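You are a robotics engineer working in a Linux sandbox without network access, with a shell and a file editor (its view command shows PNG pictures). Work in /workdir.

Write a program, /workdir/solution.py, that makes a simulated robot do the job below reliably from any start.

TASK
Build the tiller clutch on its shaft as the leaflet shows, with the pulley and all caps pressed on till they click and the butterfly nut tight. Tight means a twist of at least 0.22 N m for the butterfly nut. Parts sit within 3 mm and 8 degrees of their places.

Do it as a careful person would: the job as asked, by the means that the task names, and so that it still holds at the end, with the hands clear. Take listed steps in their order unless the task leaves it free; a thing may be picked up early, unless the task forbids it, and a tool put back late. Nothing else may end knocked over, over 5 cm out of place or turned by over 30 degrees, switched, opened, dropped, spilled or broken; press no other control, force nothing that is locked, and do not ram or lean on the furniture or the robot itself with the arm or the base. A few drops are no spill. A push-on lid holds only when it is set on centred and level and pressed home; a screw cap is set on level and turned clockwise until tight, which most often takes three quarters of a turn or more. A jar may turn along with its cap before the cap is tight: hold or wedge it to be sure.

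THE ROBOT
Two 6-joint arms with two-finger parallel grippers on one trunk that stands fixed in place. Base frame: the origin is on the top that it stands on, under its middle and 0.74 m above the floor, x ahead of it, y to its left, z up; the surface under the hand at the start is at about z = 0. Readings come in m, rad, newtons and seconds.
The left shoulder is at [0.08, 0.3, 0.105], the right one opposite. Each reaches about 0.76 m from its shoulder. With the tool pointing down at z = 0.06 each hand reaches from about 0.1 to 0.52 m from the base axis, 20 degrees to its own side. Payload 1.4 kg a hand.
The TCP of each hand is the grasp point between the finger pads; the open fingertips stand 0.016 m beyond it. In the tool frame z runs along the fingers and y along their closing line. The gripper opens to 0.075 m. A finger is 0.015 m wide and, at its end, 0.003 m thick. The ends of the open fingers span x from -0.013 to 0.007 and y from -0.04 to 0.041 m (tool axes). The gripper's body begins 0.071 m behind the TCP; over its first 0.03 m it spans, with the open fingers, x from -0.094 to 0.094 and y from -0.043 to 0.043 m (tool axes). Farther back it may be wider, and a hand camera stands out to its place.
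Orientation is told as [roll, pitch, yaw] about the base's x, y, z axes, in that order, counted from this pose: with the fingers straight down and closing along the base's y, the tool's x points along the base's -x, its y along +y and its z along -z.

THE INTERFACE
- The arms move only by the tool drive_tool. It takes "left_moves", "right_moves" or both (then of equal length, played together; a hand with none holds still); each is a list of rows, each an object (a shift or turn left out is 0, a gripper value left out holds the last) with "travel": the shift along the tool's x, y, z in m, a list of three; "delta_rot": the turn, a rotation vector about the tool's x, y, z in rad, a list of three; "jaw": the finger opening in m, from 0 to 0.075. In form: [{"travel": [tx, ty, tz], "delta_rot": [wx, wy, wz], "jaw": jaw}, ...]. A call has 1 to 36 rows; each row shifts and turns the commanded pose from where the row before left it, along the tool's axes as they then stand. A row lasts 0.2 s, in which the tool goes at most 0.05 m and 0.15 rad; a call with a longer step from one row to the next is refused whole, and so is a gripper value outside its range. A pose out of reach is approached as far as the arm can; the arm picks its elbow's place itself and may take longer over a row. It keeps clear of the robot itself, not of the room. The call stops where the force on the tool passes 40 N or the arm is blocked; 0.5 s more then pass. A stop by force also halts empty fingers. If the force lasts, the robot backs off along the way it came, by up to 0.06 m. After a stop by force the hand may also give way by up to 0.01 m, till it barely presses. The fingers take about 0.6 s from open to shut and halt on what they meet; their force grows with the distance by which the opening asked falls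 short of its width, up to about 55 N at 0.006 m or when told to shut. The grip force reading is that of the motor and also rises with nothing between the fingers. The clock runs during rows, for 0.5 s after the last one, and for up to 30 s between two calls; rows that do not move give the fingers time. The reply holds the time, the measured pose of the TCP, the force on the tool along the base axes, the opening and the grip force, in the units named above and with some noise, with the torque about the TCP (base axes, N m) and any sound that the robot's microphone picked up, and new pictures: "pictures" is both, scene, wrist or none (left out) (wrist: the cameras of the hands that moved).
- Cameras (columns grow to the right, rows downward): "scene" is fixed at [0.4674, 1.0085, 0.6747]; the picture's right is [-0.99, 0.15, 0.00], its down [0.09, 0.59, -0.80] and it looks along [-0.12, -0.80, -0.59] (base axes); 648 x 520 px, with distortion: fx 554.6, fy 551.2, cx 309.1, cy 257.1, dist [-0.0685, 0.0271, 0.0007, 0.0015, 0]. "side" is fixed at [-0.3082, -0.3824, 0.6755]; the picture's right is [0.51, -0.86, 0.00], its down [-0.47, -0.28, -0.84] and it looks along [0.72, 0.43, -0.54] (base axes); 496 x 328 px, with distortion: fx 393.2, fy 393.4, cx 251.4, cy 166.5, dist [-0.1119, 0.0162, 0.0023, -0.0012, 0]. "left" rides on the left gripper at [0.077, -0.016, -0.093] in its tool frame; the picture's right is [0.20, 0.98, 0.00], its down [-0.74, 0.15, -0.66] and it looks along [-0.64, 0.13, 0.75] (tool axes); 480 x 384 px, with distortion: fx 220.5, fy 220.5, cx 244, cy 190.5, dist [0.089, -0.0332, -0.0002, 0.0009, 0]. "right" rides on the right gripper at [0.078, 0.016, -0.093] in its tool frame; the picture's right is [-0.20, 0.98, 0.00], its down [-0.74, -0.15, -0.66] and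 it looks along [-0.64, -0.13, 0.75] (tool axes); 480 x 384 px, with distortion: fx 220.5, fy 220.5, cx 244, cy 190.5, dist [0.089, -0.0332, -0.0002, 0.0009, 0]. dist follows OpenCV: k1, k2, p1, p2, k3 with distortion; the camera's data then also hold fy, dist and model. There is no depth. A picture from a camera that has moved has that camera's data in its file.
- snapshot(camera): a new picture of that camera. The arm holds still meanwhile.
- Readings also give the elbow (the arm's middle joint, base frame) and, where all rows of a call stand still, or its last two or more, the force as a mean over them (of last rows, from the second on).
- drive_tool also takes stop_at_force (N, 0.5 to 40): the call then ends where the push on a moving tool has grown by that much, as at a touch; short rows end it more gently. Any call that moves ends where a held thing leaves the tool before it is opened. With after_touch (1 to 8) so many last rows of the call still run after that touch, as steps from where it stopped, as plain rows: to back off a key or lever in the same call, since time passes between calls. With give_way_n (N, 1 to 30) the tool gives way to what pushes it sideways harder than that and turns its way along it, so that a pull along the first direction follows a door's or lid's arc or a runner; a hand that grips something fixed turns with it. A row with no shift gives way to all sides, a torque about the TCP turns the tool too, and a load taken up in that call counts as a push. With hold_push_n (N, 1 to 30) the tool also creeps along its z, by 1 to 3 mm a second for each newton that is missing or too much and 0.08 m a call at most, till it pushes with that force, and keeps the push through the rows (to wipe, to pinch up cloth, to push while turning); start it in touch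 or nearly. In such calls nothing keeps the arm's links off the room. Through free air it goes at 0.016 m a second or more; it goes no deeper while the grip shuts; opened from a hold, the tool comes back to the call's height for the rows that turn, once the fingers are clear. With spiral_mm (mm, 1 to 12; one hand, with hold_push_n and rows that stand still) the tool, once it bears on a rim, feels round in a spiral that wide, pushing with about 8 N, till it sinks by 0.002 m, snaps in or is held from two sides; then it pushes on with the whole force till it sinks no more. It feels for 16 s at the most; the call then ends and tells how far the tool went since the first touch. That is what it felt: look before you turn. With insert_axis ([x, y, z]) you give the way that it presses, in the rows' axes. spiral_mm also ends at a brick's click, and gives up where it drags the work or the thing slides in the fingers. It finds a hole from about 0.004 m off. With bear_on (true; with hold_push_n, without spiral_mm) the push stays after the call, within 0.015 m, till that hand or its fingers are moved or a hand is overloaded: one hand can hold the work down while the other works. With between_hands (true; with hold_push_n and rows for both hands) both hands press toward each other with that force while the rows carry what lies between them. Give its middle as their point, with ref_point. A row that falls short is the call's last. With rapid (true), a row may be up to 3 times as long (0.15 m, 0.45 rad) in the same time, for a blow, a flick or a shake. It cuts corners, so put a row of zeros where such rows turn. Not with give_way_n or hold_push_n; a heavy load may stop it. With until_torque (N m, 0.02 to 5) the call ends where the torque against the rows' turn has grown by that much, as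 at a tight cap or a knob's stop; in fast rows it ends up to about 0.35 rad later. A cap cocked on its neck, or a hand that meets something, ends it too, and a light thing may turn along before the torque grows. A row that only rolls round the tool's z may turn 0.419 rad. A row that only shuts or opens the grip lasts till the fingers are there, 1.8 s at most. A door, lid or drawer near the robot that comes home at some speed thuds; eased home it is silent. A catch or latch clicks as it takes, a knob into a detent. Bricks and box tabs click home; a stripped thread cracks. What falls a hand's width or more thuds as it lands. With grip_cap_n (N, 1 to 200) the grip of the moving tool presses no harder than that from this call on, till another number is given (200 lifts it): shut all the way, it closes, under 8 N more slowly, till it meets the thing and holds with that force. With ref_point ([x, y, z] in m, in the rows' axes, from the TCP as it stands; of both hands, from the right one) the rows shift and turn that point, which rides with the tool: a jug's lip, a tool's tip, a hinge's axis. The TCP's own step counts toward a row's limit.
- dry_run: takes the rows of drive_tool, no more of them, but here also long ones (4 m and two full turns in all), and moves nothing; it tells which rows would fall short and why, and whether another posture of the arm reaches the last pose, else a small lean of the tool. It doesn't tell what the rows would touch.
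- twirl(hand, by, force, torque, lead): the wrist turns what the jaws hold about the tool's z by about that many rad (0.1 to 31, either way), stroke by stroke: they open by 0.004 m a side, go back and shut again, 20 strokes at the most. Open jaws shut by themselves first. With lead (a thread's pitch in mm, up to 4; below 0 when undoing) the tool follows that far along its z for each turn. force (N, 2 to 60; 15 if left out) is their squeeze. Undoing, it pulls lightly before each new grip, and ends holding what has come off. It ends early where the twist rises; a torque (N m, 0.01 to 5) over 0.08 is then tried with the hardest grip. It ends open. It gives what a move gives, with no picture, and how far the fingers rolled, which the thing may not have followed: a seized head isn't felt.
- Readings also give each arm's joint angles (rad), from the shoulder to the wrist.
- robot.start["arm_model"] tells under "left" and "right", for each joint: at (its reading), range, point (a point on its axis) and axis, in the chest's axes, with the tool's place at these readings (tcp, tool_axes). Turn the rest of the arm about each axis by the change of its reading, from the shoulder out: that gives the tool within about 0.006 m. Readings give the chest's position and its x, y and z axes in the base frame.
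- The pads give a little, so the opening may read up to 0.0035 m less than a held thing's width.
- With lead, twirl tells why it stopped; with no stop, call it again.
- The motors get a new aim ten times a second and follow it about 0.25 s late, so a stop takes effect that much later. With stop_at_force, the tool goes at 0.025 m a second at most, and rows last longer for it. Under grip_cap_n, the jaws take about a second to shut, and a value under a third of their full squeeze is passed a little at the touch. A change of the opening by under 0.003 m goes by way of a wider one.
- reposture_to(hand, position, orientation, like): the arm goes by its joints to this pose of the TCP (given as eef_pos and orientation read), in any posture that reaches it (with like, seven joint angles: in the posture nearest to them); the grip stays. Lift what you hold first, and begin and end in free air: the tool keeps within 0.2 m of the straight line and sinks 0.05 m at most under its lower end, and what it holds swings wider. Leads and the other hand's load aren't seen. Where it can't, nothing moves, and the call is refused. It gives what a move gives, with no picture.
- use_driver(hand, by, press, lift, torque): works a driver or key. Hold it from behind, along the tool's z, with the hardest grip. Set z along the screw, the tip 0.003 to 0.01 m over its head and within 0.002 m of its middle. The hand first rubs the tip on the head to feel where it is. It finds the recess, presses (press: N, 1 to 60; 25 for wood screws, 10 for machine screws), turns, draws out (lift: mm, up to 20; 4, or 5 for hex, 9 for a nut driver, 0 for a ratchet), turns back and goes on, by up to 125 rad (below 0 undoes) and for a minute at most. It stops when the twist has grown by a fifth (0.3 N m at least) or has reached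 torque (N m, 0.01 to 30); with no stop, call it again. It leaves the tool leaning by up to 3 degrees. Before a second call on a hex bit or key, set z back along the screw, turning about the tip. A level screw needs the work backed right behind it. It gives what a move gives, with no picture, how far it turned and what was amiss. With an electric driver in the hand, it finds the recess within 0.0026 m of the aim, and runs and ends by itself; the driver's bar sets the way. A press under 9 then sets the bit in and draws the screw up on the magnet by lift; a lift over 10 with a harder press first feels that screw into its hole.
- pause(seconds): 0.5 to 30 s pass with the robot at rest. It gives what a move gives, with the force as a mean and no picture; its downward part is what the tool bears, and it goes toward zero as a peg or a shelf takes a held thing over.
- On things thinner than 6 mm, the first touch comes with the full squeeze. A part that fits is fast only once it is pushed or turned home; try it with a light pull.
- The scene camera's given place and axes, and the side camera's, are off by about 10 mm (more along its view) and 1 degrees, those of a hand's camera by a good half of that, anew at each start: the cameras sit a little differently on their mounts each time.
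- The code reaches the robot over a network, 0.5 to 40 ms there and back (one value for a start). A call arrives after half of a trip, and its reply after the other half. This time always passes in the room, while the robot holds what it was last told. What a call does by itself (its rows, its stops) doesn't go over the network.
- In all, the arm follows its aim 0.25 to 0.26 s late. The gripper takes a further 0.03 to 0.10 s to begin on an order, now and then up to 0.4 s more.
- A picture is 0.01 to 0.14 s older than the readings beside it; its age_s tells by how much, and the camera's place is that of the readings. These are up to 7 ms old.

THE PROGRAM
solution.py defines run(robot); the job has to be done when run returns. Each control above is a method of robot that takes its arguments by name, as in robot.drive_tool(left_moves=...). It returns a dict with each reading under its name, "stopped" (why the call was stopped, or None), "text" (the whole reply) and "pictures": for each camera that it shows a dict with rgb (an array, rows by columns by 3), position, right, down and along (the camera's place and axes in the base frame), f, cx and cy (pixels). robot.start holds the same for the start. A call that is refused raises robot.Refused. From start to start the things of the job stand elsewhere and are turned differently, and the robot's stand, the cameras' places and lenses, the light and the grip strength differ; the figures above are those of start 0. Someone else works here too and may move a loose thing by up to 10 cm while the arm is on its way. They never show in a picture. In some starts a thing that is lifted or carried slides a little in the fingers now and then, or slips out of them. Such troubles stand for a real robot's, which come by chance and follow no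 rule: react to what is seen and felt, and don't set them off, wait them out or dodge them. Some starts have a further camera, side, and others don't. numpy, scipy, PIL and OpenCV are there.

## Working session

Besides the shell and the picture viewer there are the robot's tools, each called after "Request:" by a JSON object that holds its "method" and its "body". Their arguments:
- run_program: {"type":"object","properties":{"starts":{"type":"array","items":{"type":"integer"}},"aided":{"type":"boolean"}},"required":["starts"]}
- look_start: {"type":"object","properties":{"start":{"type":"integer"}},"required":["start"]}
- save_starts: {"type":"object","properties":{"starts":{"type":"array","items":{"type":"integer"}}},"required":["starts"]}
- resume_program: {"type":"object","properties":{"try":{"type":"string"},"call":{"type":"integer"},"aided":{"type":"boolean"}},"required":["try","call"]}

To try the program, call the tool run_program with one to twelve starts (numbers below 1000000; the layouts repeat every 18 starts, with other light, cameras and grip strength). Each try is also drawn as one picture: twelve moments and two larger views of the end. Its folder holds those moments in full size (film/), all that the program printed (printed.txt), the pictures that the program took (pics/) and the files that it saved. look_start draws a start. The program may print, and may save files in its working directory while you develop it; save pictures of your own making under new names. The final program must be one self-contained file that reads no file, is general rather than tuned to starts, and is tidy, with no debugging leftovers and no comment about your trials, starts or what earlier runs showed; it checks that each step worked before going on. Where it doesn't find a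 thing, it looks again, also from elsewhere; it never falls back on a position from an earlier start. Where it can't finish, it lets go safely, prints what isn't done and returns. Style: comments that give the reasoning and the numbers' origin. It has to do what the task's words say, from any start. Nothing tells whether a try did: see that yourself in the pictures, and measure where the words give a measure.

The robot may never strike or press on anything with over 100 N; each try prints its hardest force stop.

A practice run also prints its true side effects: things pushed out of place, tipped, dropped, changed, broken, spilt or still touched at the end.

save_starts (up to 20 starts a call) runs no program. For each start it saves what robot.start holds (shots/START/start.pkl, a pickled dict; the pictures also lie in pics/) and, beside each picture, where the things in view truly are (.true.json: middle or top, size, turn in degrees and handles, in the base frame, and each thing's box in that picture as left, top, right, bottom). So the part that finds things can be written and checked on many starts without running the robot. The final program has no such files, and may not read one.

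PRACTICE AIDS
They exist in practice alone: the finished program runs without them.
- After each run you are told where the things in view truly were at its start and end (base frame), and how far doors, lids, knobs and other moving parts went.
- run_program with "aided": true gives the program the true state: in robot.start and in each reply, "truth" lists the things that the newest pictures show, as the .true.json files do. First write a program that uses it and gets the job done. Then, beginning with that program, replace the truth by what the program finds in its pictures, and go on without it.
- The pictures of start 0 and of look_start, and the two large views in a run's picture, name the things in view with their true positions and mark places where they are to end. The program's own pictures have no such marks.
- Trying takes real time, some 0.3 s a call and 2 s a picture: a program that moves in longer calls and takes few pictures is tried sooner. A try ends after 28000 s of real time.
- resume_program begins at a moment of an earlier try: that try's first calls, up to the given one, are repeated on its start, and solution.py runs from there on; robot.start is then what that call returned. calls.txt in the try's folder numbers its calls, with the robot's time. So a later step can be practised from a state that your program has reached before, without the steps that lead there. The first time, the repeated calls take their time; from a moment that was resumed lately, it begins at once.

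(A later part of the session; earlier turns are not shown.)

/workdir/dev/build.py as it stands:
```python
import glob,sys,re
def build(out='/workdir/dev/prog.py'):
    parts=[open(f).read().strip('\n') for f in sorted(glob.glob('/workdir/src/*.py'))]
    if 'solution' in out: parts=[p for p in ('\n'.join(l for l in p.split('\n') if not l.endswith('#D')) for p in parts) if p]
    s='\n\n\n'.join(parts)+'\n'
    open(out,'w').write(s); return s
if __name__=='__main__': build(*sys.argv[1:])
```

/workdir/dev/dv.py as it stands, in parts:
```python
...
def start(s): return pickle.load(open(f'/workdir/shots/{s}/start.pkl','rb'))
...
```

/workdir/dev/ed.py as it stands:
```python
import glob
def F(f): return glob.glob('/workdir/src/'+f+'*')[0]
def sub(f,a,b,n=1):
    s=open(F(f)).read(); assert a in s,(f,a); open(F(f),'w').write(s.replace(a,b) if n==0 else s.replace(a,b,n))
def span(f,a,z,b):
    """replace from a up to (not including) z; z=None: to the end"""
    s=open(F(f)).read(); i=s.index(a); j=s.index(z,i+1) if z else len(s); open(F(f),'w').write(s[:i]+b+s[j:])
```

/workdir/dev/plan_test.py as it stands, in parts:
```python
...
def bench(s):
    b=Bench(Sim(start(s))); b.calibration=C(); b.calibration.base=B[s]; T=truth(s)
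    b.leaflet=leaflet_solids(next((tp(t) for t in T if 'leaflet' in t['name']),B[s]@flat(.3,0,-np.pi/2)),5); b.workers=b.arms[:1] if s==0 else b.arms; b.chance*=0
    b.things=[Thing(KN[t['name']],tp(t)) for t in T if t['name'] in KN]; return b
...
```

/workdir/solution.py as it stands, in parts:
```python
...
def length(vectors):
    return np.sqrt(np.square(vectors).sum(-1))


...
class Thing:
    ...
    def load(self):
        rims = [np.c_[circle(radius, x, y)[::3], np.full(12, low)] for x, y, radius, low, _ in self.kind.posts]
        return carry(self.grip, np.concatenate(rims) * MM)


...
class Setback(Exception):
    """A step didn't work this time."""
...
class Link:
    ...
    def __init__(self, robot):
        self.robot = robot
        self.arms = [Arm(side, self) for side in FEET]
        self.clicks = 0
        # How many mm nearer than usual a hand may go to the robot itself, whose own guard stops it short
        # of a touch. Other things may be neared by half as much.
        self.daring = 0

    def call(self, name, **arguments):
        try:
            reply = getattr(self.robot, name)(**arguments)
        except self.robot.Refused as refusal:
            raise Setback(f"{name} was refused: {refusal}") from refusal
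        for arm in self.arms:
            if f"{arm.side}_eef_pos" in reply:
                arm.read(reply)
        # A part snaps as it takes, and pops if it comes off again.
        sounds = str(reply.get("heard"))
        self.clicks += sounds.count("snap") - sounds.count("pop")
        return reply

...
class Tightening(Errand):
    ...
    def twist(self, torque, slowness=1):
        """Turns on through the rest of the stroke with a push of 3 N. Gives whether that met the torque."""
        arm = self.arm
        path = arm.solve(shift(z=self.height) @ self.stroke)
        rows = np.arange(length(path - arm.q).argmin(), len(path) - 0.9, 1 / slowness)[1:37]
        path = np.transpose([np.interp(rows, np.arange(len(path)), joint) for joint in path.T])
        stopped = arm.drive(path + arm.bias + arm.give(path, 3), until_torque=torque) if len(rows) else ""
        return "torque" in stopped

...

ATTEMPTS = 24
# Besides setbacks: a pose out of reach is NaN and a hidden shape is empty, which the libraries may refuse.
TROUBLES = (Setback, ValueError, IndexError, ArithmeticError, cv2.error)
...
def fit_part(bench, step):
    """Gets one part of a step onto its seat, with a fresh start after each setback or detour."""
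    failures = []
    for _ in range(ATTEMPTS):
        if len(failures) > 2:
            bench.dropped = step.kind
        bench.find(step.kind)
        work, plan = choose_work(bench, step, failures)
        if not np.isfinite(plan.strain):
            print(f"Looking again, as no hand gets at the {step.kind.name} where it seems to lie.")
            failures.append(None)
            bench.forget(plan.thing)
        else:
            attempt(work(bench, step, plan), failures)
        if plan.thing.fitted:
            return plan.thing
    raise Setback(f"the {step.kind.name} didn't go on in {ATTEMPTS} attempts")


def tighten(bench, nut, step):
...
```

View /workdir/view/a.png

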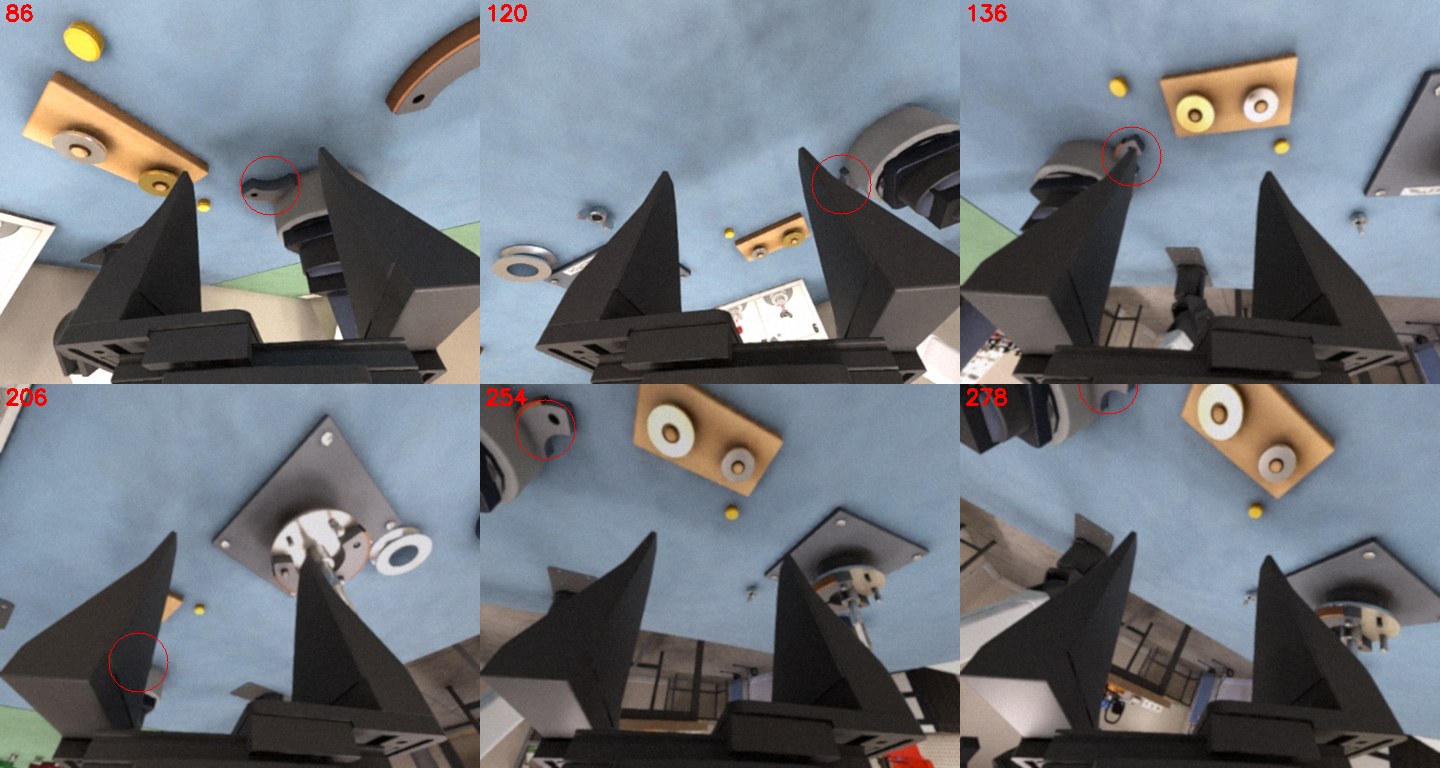

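```bash
cd /workdir/dev; cat > e95.py <<'EOF'
from ed import *
sub('87','''        rows = np.arange(length(path - arm.q).argmin(), len(path) - 0.9, 1 / slowness)[1:37]
''','''        # A call takes 36 rows, and the first few may go to getting onto the path.
        rows = np.arange(length(path - arm.q).argmin(), len(path) - 0.9, 1 / slowness)[1:33]
''')
sub('40','''        self.clicks = 0
''','''        self.clicks, self.clock = 0, robot.start["clock"]
''')
sub('40','''        # A part snaps as it takes''','''        self.clock = reply.get("clock", self.clock)
        # A part snaps as it takes''')
sub('90','''ATTEMPTS = 24
''','''# A part goes on in about a minute. After so many attempts or seconds it is given up.
ATTEMPTS, PATIENCE = 24, 1500
''')
sub('90','''    failures = []
    for _ in range(ATTEMPTS):''','''    failures, deadline = [], bench.link.clock + PATIENCE
    for _ in range(ATTEMPTS):''')
sub('90','''            return plan.thing
    raise Setback(f"the {step.kind.name} didn't go on in {ATTEMPTS} attempts")''','''            return plan.thing
        if bench.link.clock > deadline:
            break
    raise Setback(f"the {step.kind.name} still isn't on after {len(failures)} setbacks")''')
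EOF
python3 e95.py && python3 build.py && python3 build.py /workdir/solution.py && cd .. && python3 -c "
import solution, pickle; print(pickle.load(open('shots/0/start.pkl','rb'))['clock'])" && grep -n "#D\|note(\|open(\|pickle\|truth" solution.py; python3 -m pyflakes solution.py 2>&1 | head -5; wc -l solution.py; cp solution.py keep/solution_068.py; rm -rf keep/src_068; cp -r src keep/src_068
```

```text
0.0
python3.13: No module named pyflakes
2499 solution.py
```

Request:
{"method": "run_program", "body": {"starts": [220,221,222,223,224,225,226,227,228,229,230,231]}}

```text
start 220: the program ran to its end; ended at 944 s after 504 calls; force stops 0; side effects: none; picture: runs/068_start220/film.png
truly, at the start (base frame, m): clutch shoe middle [0.284, 0.216, 0.007], turned 61.0 degrees; clutch shoe middle [0.144, 0.291, 0.007], turned 177.0 degrees; clutch shoe middle [0.341, 0.36, 0.007], turned 178.0 degrees; thrust washer middle [0.399, 0.248, 0.023], turned -94.0 degrees; bearing sleeve middle [0.223, 0.157, 0.014], turned -23.0 degrees; clutch drum middle [0.327, -0.175, 0.025], turned -142.0 degrees; top washer middle [0.395, 0.193, 0.023], turned -94.0 degrees; pin cap middle [0.385, 0.353, 0.005], turned 172.0 degrees; pin cap middle [0.468, 0.221, 0.005], turned -34.0 degrees; pin cap middle [0.381, -0.058, 0.005], turned -39.0 degrees; belt pulley middle [0.389, -0.35, 0.009], turned -102.0 degrees; butterfly nut middle [0.188, -0.102, 0.011], turned -80.0 degrees; thread cap middle [0.216, -0.324, 0.007], turned -164.0 degrees; washer peg board middle [0.397, 0.22, 0.014], turned -94.0 degrees; clutch leaflet middle [0.609, 0.08, 0.133], turned -92.0 degrees
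truly, at the end (base frame, m): clutch shoe middle [0.332, 0.038, 0.052], turned -25.0 degrees; clutch shoe middle [0.302, 0.079, 0.052], turned 95.0 degrees; clutch shoe middle [0.281, 0.033, 0.052], turned -145.0 degrees; thrust washer middle [0.305, 0.05, 0.067], turned -96.0 degrees; bearing sleeve middle [0.305, 0.05, 0.083], turned -11.0 degrees; clutch drum middle [0.304, 0.05, 0.071], turned -129.0 degrees; top washer middle [0.306, 0.05, 0.098], turned -104.0 degrees; belt pulley middle [0.304, 0.05, 0.081], turned -39.0 degrees; butterfly nut middle [0.305, 0.05, 0.11], turned -179.0 degrees; thread cap middle [0.305, 0.05, 0.122], turned -87.0 degrees; washer peg board middle [0.396, 0.221, 0.014], turned -94.0 degrees
Trying again, as the pin cap is no longer there.
Trying again, as the left arm didn't get through (stopped in row 19 (left hand): the held thing left the tool; the commanded pose is now the measured one).
Trying again, as the bearing sleeve has slipped.
The clutch is built.

start 221: the program ran to its end; ended at 1007 s after 542 calls; force stops 0; side effects: none; picture: runs/068_start221/film.png
truly, at the start (base frame, m): clutch shoe middle [0.217, -0.166, 0.007], turned 25.0 degrees; clutch shoe middle [0.334, 0.085, 0.007], turned 13.0 degrees; clutch shoe middle [0.311, -0.067, 0.007], turned -156.0 degrees; thrust washer middle [0.46, -0.072, 0.023], turned -78.0 degrees; bearing sleeve middle [0.39, -0.36, 0.014], turned 20.0 degrees; clutch drum middle [0.222, -0.355, 0.025], turned 92.0 degrees; top washer middle [0.472, -0.127, 0.023], turned -78.0 degrees; pin cap middle [0.402, -0.067, 0.005], turned -4.0 degrees; pin cap middle [0.148, -0.016, 0.005], turned -89.0 degrees; belt pulley middle [0.477, -0.26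, 0.009], turned 85.0 degrees; butterfly nut middle [0.538, -0.422, 0.011], turned 8.0 degrees; washer peg board middle [0.466, -0.1, 0.014], turned -78.0 degrees; clutch leaflet middle [0.631, -0.106, 0.133], turned -88.0 degrees
truly, at the end (base frame, m): clutch shoe middle [0.382, -0.212, 0.052], turned -25.0 degrees; clutch shoe middle [0.352, -0.171, 0.052], turned 95.0 degrees; clutch shoe middle [0.331, -0.217, 0.052], turned -144.0 degrees; thrust washer middle [0.355, -0.2, 0.067], turned -48.0 degrees; bearing sleeve middle [0.355, -0.2, 0.083], turned 37.0 degrees; clutch drum middle [0.355, -0.199, 0.071], turned 157.0 degrees; top washer middle [0.355, -0.199, 0.098], turned -87.0 degrees; belt pulley middle [0.355, -0.199, 0.081], turned 80.0 degrees; butterfly nut middle [0.355, -0.2, 0.11], turned -64.0 degrees; thread cap middle [0.355, -0.2, 0.122], turned -72.0 degrees
Trying again, as the right arm didn't get through (stopped in row 9 (right hand): the held thing left the tool; the commanded pose is now the measured one).
Trying again, as the right arm didn't get through (stopped in row 5 (right hand): the held thing left the tool; the commanded pose is now the measured one).
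The clutch is built.

start 222: the program ran to its end; ended at 840 s after 443 calls; force stops 0; side effects: none; picture: runs/068_start222/film.png
truly, at the start (base frame, m): clutch shoe middle [0.4, -0.097, 0.007], turned 90.0 degrees; clutch shoe middle [0.436, 0.342, 0.007], turned 26.0 degrees; clutch shoe middle [0.225, 0.24, 0.007], turned -42.0 degrees; thrust washer middle [0.442, 0.255, 0.023], turned -93.0 degrees; bearing sleeve middle [0.085, -0.096, 0.014], turned 52.0 degrees; clutch drum middle [0.14, 0.098, 0.025], turned 76.0 degrees; top washer middle [0.439, 0.199, 0.023], turned -93.0 degrees; pin cap middle [0.374, 0.132, 0.005], turned -10.0 degrees; pin cap middle [0.335, 0.172, 0.005], turned 174.0 degrees; pin cap middle [0.195, 0.393, 0.005], turned 120.0 degrees; belt pulley middle [0.242, -0.101, 0.009], turned 86.0 degrees; butterfly nut middle [0.325, -0.152, 0.011], turned -45.0 degrees; thread cap middle [0.347, -0.303, 0.007], turned -48.0 degrees; washer peg board middle [0.44, 0.227, 0.014], turned -93.0 degrees; clutch leaflet middle [0.596, 0.104, 0.133], turned -88.0 degrees
truly, at the end (base frame, m): clutch shoe middle [0.302, 0.079, 0.052], turned 95.0 degrees; clutch shoe middle [0.332, 0.038, 0.052], turned -25.0 degrees; clutch shoe middle [0.281, 0.033, 0.052], turned -145.0 degrees; thrust washer middle [0.305, 0.05, 0.067], turned -149.0 degrees; clutch drum middle [0.305, 0.051, 0.071], turned 94.0 degrees; top washer middle [0.305, 0.05, 0.098], turned -81.0 degrees; pin cap middle [0.272, 0.05, 0.063], turned 52.0 degrees; belt pulley middle [0.305, 0.051, 0.081], turned 112.0 degrees; butterfly nut middle [0.305, 0.05, 0.11], turned -71.0 degrees; thread cap middle [0.305, 0.05, 0.122], turned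 33.0 degrees; washer peg board middle [0.44, 0.227, 0.014], turned -93.0 degrees
Trying again, as the fingers didn't get the pin cap.
The clutch is built.

start 223: the program ran to its end; ended at 848 s after 467 calls; force stops 0; side effects: none; picture: runs/068_start223/film.png
truly, at the start (base frame, m): clutch shoe middle [0.185, 0.115, 0.007], turned -62.0 degrees; clutch shoe middle [0.458, -0.057, 0.007], turned -168.0 degrees; clutch shoe middle [0.219, -0.187, 0.007], turned 150.0 degrees; thrust washer middle [0.256, 0.064, 0.023], turned -32.0 degrees; bearing sleeve middle [0.597, -0.162, 0.014], turned -72.0 degrees; clutch drum middle [0.533, -0.254, 0.025], turned -44.0 degrees; top washer middle [0.303, 0.034, 0.023], turned -32.0 degrees; pin cap middle [0.26, -0.225, 0.005], turned -99.0 degrees; pin cap middle [0.175, -0.147, 0.005], turned -164.0 degrees; pin cap middle [0.413, 0.029, 0.005], turned -105.0 degrees; belt pulley middle [0.696, -0.284, 0.009], turned 58.0 degrees; butterfly nut middle [0.32, -0.329, 0.011], turned 63.0 degrees; thread cap middle [0.535, -0.394, 0.007], turned 176.0 degrees; washer peg board middle [0.279, 0.049, 0.014], turned -32.0 degrees; clutch leaflet middle [0.62, 0.026, 0.133], turned -47.0 degrees
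truly, at the end (base frame, m): clutch shoe middle [0.37, -0.154, 0.052], turned 140.0 degrees; clutch shoe middle [0.42, -0.162, 0.052], turned 19.0 degrees; thrust washer middle [0.393, -0.173, 0.067], turned -101.0 degrees; bearing sleeve middle [0.392, -0.173, 0.083], turned -85.0 degrees; clutch drum middle [0.392, -0.173, 0.071], turned -37.0 degrees; top washer middle [0.392, -0.173, 0.098], turned -20.0 degrees; belt pulley middle [0.392, -0.173, 0.081], turned 71.0 degrees; butterfly nut middle [0.392, -0.173, 0.11], turned 34.0 degrees; thread cap middle [0.392, -0.173, 0.122], turned -160.0 degrees
Trying again, as the right arm didn't get through (stopped in row 9 (right hand): the held thing left the tool; the commanded pose is now the measured one).
The clutch is built.

start 224: the program ran to its end; ended at 1076 s after 554 calls; force stops 0; side effects: none; picture: runs/068_start224/film.png
truly, at the start (base frame, m): clutch shoe middle [0.14, 0.036, 0.007], turned -129.0 degrees; clutch shoe middle [0.33, -0.022, 0.007], turned 41.0 degrees; clutch shoe middle [0.194, -0.179, 0.007], turned -154.0 degrees; thrust washer middle [0.261, 0.138, 0.023], turned -19.0 degrees; bearing sleeve middle [0.413, 0.199, 0.014], turned -31.0 degrees; clutch drum middle [0.664, 0.156, 0.025], turned 144.0 degrees; top washer middle [0.314, 0.12, 0.023], turned -19.0 degrees; pin cap middle [0.5, -0.124, 0.005], turned 72.0 degrees; pin cap middle [0.394, -0.007, 0.005], turned -170.0 degrees; pin cap middle [0.394, 0.116, 0.005], turned -34.0 degrees; belt pulley middle [0.695, 0.03, 0.009], turned -119.0 degrees; butterfly nut middle [0.538, 0.174, 0.011], turned 93.0 degrees; thread cap middle [0.465, -0.097, 0.007], turned -79.0 degrees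; washer peg board middle [0.288, 0.129, 0.014], turned -19.0 degrees; clutch leaflet middle [0.473, 0.358, 0.133], turned -2.0 degrees
truly, at the end (base frame, m): clutch shoe middle [0.302, 0.001, 0.007], turned 60.0 degrees; clutch shoe middle [0.47, 0.052, 0.052], turned -175.0 degrees; clutch shoe middle [0.518, 0.031, 0.052], turned -55.0 degrees; thrust washer middle [0.261, 0.138, 0.023], turned -19.0 degrees; bearing sleeve middle [0.413, 0.199, 0.014], turned -31.0 degrees; clutch drum middle [0.664, 0.156, 0.025], turned 144.0 degrees; top washer middle [0.314, 0.12, 0.023], turned -19.0 degrees; pin cap middle [0.5, -0.124, 0.005], turned 72.0 degrees; pin cap middle [0.394, -0.007, 0.005], turned -170.0 degrees; pin cap middle [0.394, 0.116, 0.005], turned -34.0 degrees; belt pulley middle [0.695, 0.03, 0.009], turned -119.0 degrees; butterfly nut middle [0.538, 0.174, 0.011], turned 93.0 degrees; thread cap middle [0.465, -0.097, 0.007], turned -79.0 degrees; clutch leaflet middle [0.473, 0.358, 0.133], turned -2.0 degrees; washer peg board middle [0.288, 0.129, 0.014], turned -19.0 degrees
Trying again, as the left arm didn't get through (stopped in row 5 (left hand): the held thing left the tool; the commanded pose is now the measured one).
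Trying again, as the shoe is no longer there.
Trying again, as the right arm can't get there.
Trying again, as the right arm can't get there.
Trying again, as the right arm can't get there.
Trying again, as the right arm can't get there.
Trying again, as the right arm can't get there.
Trying again, as the right arm can't get there.
Trying again, as the right arm didn't get through (it fell short).
Recovering by other means, as the right arm can't reach there.
Trying again, as the right arm can't get there.
Trying again, as the right arm can't get there.
Trying again, as the right arm didn't get through (stopped in row 5 (right hand): the held thing left the tool; the commanded pose is now the measured one).
Trying again, as the right arm can't get there.
Trying again, as the right arm can't get there.
Trying again, as the right arm can't get there.
Trying again, as the right arm can't get there.
Trying again, as the right arm can't get there.
Trying again, as the right arm can't get there.
Trying again, as the right arm can't get there.
Trying again, as the right arm can't get there.
Stopping, as the shoe still isn't on after 19 setbacks. Not done: shoe, pin cap, thrust washer, bearing sleeve, drum, pulley, top washer, butterfly nut, thread cap.

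start 225: the program ran to its end; ended at 914 s after 485 calls; force stops 0; side effects: none; picture: runs/068_start225/film.png
truly, at the start (base frame, m): clutch shoe middle [0.445, 0.168, 0.007], turned 20.0 degrees; clutch shoe middle [0.125, -0.173, 0.007], turned -156.0 degrees; clutch shoe middle [0.189, 0.11, 0.007], turned -78.0 degrees; thrust washer middle [0.251, 0.033, 0.023], turned -43.0 degrees; bearing sleeve middle [0.266, -0.14, 0.014], turned -63.0 degrees; clutch drum middle [0.571, -0.268, 0.025], turned 173.0 degrees; top washer middle [0.292, -0.006, 0.023], turned -43.0 degrees; pin cap middle [0.497, -0.111, 0.005], turned 105.0 degrees; pin cap middle [0.4, -0.036, 0.005], turned 112.0 degrees; pin cap middle [0.227, -0.243, 0.005], turned 80.0 degrees; belt pulley middle [0.433, -0.406, 0.009], turned 80.0 degrees; butterfly nut middle [0.361, -0.07, 0.011], turned 57.0 degrees; thread cap middle [0.545, -0.112, 0.007], turned -48.0 degrees; washer peg board middle [0.271, 0.014, 0.014], turned -43.0 degrees; clutch leaflet middle [0.667, -0.03, 0.133], turned -46.0 degrees
truly, at the end (base frame, m): clutch shoe middle [0.42, -0.163, 0.052], turned 20.0 degrees; clutch shoe middle [0.37, -0.155, 0.052], turned 140.0 degrees; clutch shoe middle [0.388, -0.202, 0.052], turned -98.0 degrees; thrust washer middle [0.393, -0.173, 0.067], turned -66.0 degrees; bearing sleeve middle [0.392, -0.173, 0.083], turned -87.0 degrees; clutch drum middle [0.392, -0.173, 0.071], turned -178.0 degrees; top washer middle [0.392, -0.173, 0.098], turned -72.0 degrees; pin cap middle [0.369, -0.197, 0.063], turned 149.0 degrees; pin cap middle [0.384, -0.141, 0.063], turned 153.0 degrees; belt pulley middle [0.392, -0.173, 0.081], turned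 118.0 degrees; butterfly nut middle [0.392, -0.173, 0.11], turned -93.0 degrees; thread cap middle [0.392, -0.173, 0.122], turned 18.0 degrees
The clutch is built.

start 226: the program ran to its end; ended at 826 s after 440 calls; force stops 0; side effects: none; picture: runs/068_start226/film.png
truly, at the start (base frame, m): clutch shoe middle [0.225, 0.02, 0.007], turned -59.0 degrees; clutch shoe middle [0.545, 0.079, 0.007], turned 150.0 degrees; clutch shoe middle [0.475, -0.134, 0.007], turned 13.0 degrees; thrust washer middle [0.448, 0.007, 0.023], turned -93.0 degrees; bearing sleeve middle [0.164, -0.256, 0.014], turned 19.0 degrees; clutch drum middle [0.338, -0.374, 0.025], turned 65.0 degrees; top washer middle [0.445, -0.049, 0.023], turned -93.0 degrees; pin cap middle [0.353, -0.089, 0.005], turned -59.0 degrees; pin cap middle [0.535, -0.155, 0.005], turned 80.0 degrees; pin cap middle [0.502, -0.042, 0.005], turned -17.0 degrees; belt pulley middle [0.19, -0.414, 0.009], turned 74.0 degrees; butterfly nut middle [0.492, -0.307, 0.011], turned 156.0 degrees; thread cap middle [0.289, -0.599, 0.007], turned -83.0 degrees; clutch leaflet middle [0.668, -0.197, 0.133], turned -92.0 degrees; washer peg board middle [0.446, -0.021, 0.014], turned -93.0 degrees
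truly, at the end (base frame, m): clutch shoe middle [0.331, -0.218, 0.052], turned -145.0 degrees; clutch shoe middle [0.352, -0.171, 0.052], turned 96.0 degrees; clutch shoe middle [0.382, -0.212, 0.052], turned -25.0 degrees; thrust washer middle [0.355, -0.2, 0.067], turned -80.0 degrees; bearing sleeve middle [0.355, -0.2, 0.083], turned -63.0 degrees; clutch drum middle [0.355, -0.2, 0.071], turned 89.0 degrees; top washer middle [0.355, -0.199, 0.098], turned -100.0 degrees; pin cap middle [0.371, -0.171, 0.063], turned -72.0 degrees; belt pulley middle [0.355, -0.2, 0.081], turned 166.0 degrees; butterfly nut middle [0.355, -0.2, 0.11], turned 61.0 degrees; thread cap middle [0.355, -0.2, 0.122], turned 14.0 degrees
The clutch is built.

start 227: the program ran to its end; ended at 825 s after 447 calls; force stops 0; side effects: none; picture: runs/068_start227/film.png
truly, at the start (base frame, m): clutch shoe middle [0.196, 0.214, 0.007], turned -21.0 degrees; clutch shoe middle [0.432, 0.045, 0.007], turned 177.0 degrees; clutch shoe middle [0.232, 0.436, 0.007], turned -96.0 degrees; thrust washer middle [0.398, 0.227, 0.023], turned -104.0 degrees; bearing sleeve middle [0.422, -0.181, 0.014], turned 136.0 degrees; clutch drum middle [0.309, -0.168, 0.025], turned -88.0 degrees; top washer middle [0.385, 0.173, 0.023], turned -104.0 degrees; pin cap middle [0.251, 0.325, 0.005], turned 177.0 degrees; pin cap middle [0.332, 0.314, 0.005], turned 143.0 degrees; pin cap middle [0.181, 0.136, 0.005], turned 150.0 degrees; belt pulley middle [0.424, -0.274, 0.009], turned -19.0 degrees; butterfly nut middle [0.211, -0.202, 0.011], turned 60.0 degrees; thread cap middle [0.219, -0.065, 0.007], turned 87.0 degrees; washer peg board middle [0.391, 0.2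, 0.014], turned -104.0 degrees; clutch leaflet middle [0.594, 0.173, 0.133], turned -94.0 degrees
truly, at the end (base frame, m): clutch shoe middle [0.282, 0.033, 0.052], turned -145.0 degrees; clutch shoe middle [0.332, 0.038, 0.052], turned -25.0 degrees; clutch shoe middle [0.302, 0.08, 0.052], turned 95.0 degrees; thrust washer middle [0.305, 0.05, 0.067], turned -148.0 degrees; clutch drum middle [0.305, 0.05, 0.071], turned -67.0 degrees; top washer middle [0.305, 0.05, 0.098], turned -93.0 degrees; belt pulley middle [0.305, 0.05, 0.081], turned 41.0 degrees; butterfly nut middle [0.305, 0.05, 0.11], turned 9.0 degrees; thread cap middle [0.305, 0.05, 0.122], turned 143.0 degrees; washer peg board middle [0.392, 0.2, 0.014], turned -104.0 degrees
Trying again, as the shoe has slid in the fingers.
The clutch is built.

start 228: the program ran to its end; ended at 3928 s after 1435 calls; force stops 0; side effects: none; picture: runs/068_start228/film.png
truly, at the start (base frame, m): clutch shoe middle [0.428, -0.103, 0.007], turned 24.0 degrees; clutch shoe middle [0.274, -0.03, 0.007], turned -119.0 degrees; clutch shoe middle [0.078, 0.09, 0.007], turned 76.0 degrees; thrust washer middle [0.234, 0.184, 0.023], turned 12.0 degrees; bearing sleeve middle [0.475, 0.139, 0.014], turned -176.0 degrees; clutch drum middle [0.567, 0.158, 0.025], turned 107.0 degrees; top washer middle [0.289, 0.196, 0.023], turned 12.0 degrees; pin cap middle [0.462, 0.198, 0.005], turned -16.0 degrees; pin cap middle [0.341, -0.057, 0.005], turned 52.0 degrees; pin cap middle [0.016, -0.078, 0.005], turned -130.0 degrees; belt pulley middle [0.683, 0.231, 0.009], turned -111.0 degrees; butterfly nut middle [0.497, -0.067, 0.011], turned 121.0 degrees; thread cap middle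 [0.741, 0.003, 0.007], turned -30.0 degrees; clutch leaflet middle [0.378, 0.375, 0.133], turned -2.0 degrees; washer peg board middle [0.262, 0.19, 0.014], turned 12.0 degrees
truly, at the end (base frame, m): clutch shoe middle [0.412, 0.082, 0.052], turned 63.0 degrees; clutch shoe middle [0.417, 0.031, 0.052], turned -53.0 degrees; clutch shoe middle [0.371, 0.052, 0.052], turned -175.0 degrees; thrust washer middle [0.4, 0.055, 0.068], turned -121.0 degrees; bearing sleeve middle [0.4, 0.055, 0.083], turned -31.0 degrees; clutch drum middle [0.4, 0.056, 0.071], turned 41.0 degrees; top washer middle [0.4, 0.054, 0.099], turned 133.0 degrees; pin cap middle [0.371, 0.072, 0.063], turned 118.0 degrees; belt pulley middle [0.4, 0.056, 0.081], turned 153.0 degrees; butterfly nut middle [0.401, 0.055, 0.11], turned -73.0 degrees; thread cap middle [0.741, 0.003, 0.007], turned -30.0 degrees; clutch leaflet middle [0.378, 0.375, 0.133], turned -2.0 degrees; washer peg board middle [0.261, 0.19, 0.014], turned 12.0 degrees
Trying again, as the right arm didn't get through (stopped in row 11 (right hand): the held thing left the tool; the commanded pose is now the measured one).
Trying again, as the butterfly nut lies differently than it seemed.
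Trying again, as the butterfly nut doesn't go on.
Trying again, as the butterfly nut doesn't show where it was.
Trying again, as the fingers didn't get the butterfly nut.
Trying again, as the butterfly nut seems to be short of its seat.
Trying again, as the butterfly nut seems to be short of its seat.
Trying again, as the butterfly nut seems to be short of its seat.
Trying again, as the butterfly nut seems to be short of its seat.
Stopping, as the butterfly nut can't be got tight on its seat. Not done: butterfly nut, thread cap.

start 229: the program ran to its end; ended at 915 s after 495 calls; force stops 0; side effects: none; picture: runs/068_start229/film.png
truly, at the start (base frame, m): clutch shoe middle [0.21, 0.163, 0.007], turned 176.0 degrees; clutch shoe middle [0.26, 0.31, 0.007], turned -154.0 degrees; clutch shoe middle [0.255, 0.509, 0.007], turned -75.0 degrees; thrust washer middle [0.466, 0.291, 0.023], turned -64.0 degrees; bearing sleeve middle [0.552, -0.075, 0.014], turned 18.0 degrees; clutch drum middle [0.148, 0.047, 0.025], turned 122.0 degrees; top washer middle [0.49, 0.241, 0.023], turned -64.0 degrees; pin cap middle [0.549, 0.461, 0.005], turned 150.0 degrees; pin cap middle [0.439, 0.044, 0.005], turned 47.0 degrees; pin cap middle [0.372, 0.552, 0.005], turned 108.0 degrees; belt pulley middle [0.293, -0.013, 0.009], turned 66.0 degrees; butterfly nut middle [0.478, 0.094, 0.011], turned 99.0 degrees
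truly, at the end (base frame, m): clutch shoe middle [0.352, 0.229, 0.052], turned 94.0 degrees; clutch shoe middle [0.382, 0.188, 0.052], turned -25.0 degrees; clutch shoe middle [0.331, 0.183, 0.052], turned -145.0 degrees; thrust washer middle [0.355, 0.2, 0.067], turned -123.0 degrees; bearing sleeve middle [0.355, 0.2, 0.083], turned 170.0 degrees; clutch drum middle [0.355, 0.199, 0.071], turned 174.0 degrees; top washer middle [0.356, 0.2, 0.098], turned -32.0 degrees; pin cap middle [0.322, 0.2, 0.063], turned 131.0 degrees; pin cap middle [0.371, 0.171, 0.063], turned 49.0 degrees; belt pulley middle [0.355, 0.199, 0.081], turned 105.0 degrees; butterfly nut middle [0.355, 0.2, 0.11], turned 103.0 degrees; thread cap middle [0.355, 0.2, 0.122], turned 2.0 degrees; washer peg board middle [0.478, 0.266, 0.014], turned -65.0 degrees
Trying again, as the left hand doesn't get down to the thread cap.
Trying again, as the left hand doesn't get down to the thread cap.
The clutch is built.

start 230: the program ran to its end; ended at 920 s after 481 calls; force stops 0; side effects: none; picture: runs/068_start230/film.png
truly, at the start (base frame, m): clutch shoe middle [0.144, -0.162, 0.007], turned -103.0 degrees; clutch shoe middle [0.26, -0.089, 0.007], turned 140.0 degrees; clutch shoe middle [0.092, -0.058, 0.007], turned -59.0 degrees; bearing sleeve middle [0.443, -0.512, 0.014], turned 131.0 degrees; clutch drum middle [0.508, -0.187, 0.025], turned -32.0 degrees; top washer middle [0.356, -0.04, 0.023], turned -58.0 degrees; pin cap middle [0.033, 0.06, 0.005], turned 126.0 degrees; pin cap middle [0.449, -0.034, 0.005], turned -132.0 degrees; pin cap middle [0.427, -0.059, 0.005], turned -50.0 degrees; belt pulley middle [0.241, -0.312, 0.009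], turned -104.0 degrees; butterfly nut middle [0.539, -0.377, 0.011], turned -129.0 degrees; thread cap middle [0.599, -0.391, 0.007], turned 48.0 degrees; washer peg board middle [0.342, -0.016, 0.014], turned -58.0 degrees; clutch leaflet middle [0.646, -0.047, 0.133], turned -44.0 degrees
truly, at the end (base frame, m): clutch shoe middle [0.334, -0.19, 0.052], turned 140.0 degrees; clutch shoe middle [0.385, -0.198, 0.052], turned 20.0 degrees; clutch shoe middle [0.352, -0.238, 0.052], turned -99.0 degrees; bearing sleeve middle [0.357, -0.209, 0.083], turned 168.0 degrees; clutch drum middle [0.357, -0.208, 0.071], turned -21.0 degrees; top washer middle [0.357, -0.208, 0.098], turned -73.0 degrees; pin cap middle [0.349, -0.177, 0.063], turned 146.0 degrees; pin cap middle [0.334, -0.232, 0.063], turned -139.0 degrees; pin cap middle [0.389, -0.217, 0.063], turned -78.0 degrees; belt pulley middle [0.357, -0.208, 0.081], turned -52.0 degrees; butterfly nut middle [0.357, -0.209, 0.11], turned -179.0 degrees; thread cap middle [0.357, -0.209, 0.122], turned 70.0 degrees
Trying again, as the shoe is no longer there.
The clutch is built.

start 231: the program ran to its end; ended at 1071 s after 552 calls; force stops 0; side effects: none; picture: runs/068_start231/film.png
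truly, at the start (base frame, m): clutch shoe middle [0.377, -0.121, 0.007], turned 27.0 degrees; clutch shoe middle [0.217, -0.094, 0.007], turned -74.0 degrees; clutch shoe middle [0.221, 0.025, 0.007], turned -114.0 degrees; thrust washer middle [0.292, 0.144, 0.023], turned 4.0 degrees; bearing sleeve middle [0.291, 0.05, 0.014], turned -96.0 degrees; clutch drum middle [0.613, 0.109, 0.025], turned -36.0 degrees; top washer middle [0.348, 0.148, 0.023], turned 4.0 degrees; pin cap middle [0.442, 0.122, 0.005], turned -109.0 degrees; pin cap middle [0.133, -0.027, 0.005], turned 155.0 degrees; pin cap middle [0.512, 0.162, 0.005], turned -69.0 degrees; belt pulley middle [0.697, -0.191, 0.009], turned 75.0 degrees; butterfly nut middle [0.451, -0.16, 0.011], turned 4.0 degrees; thread cap middle [0.78, -0.044, 0.007], turned -103.0 degrees; washer peg board middle [0.32, 0.146, 0.014], turned 4.0 degrees; clutch leaflet middle [0.544, 0.318, 0.133], turned 1.0 degrees
truly, at the end (base frame, m): clutch shoe middle [0.462, 0.032, 0.052], turned 66.0 degrees; clutch shoe middle [0.467, -0.019, 0.052], turned -56.0 degrees; clutch shoe middle [0.421, 0.002, 0.052], turned -174.0 degrees; thrust washer middle [0.45, 0.005, 0.067], turned 7.0 degrees; bearing sleeve middle [0.45, 0.005, 0.083], turned -98.0 degrees; clutch drum middle [0.45, 0.005, 0.071], turned -35.0 degrees; top washer middle [0.45, 0.006, 0.098], turned 4.0 degrees; belt pulley middle [0.45, 0.005, 0.081], turned 144.0 degrees; butterfly nut middle [0.45, 0.005, 0.11], turned -99.0 degrees; thread cap middle [0.45, 0.005, 0.122], turned -120.0 degrees; washer peg board middle [0.319, 0.147, 0.014], turned 4.0 degrees; clutch leaflet middle [0.544, 0.319, 0.133], turned 1.0 degrees
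Looking again, as no hand gets at the thread cap where it seems to lie.
The clutch is built.
```

```bash
cd /workdir; cmp solution.py keep/solution_068.py && echo "solution.py is the version just run"; for s in 220 225 224 228; do echo $s $(ls -lt --time-style=+%T runs/068_start$s/pics | sed -n 2p | awk '{print $6}'); done
```

```text
solution.py is the version just run
220 00:00:00
225 00:00:00
224 00:00:00
228 00:00:00
```

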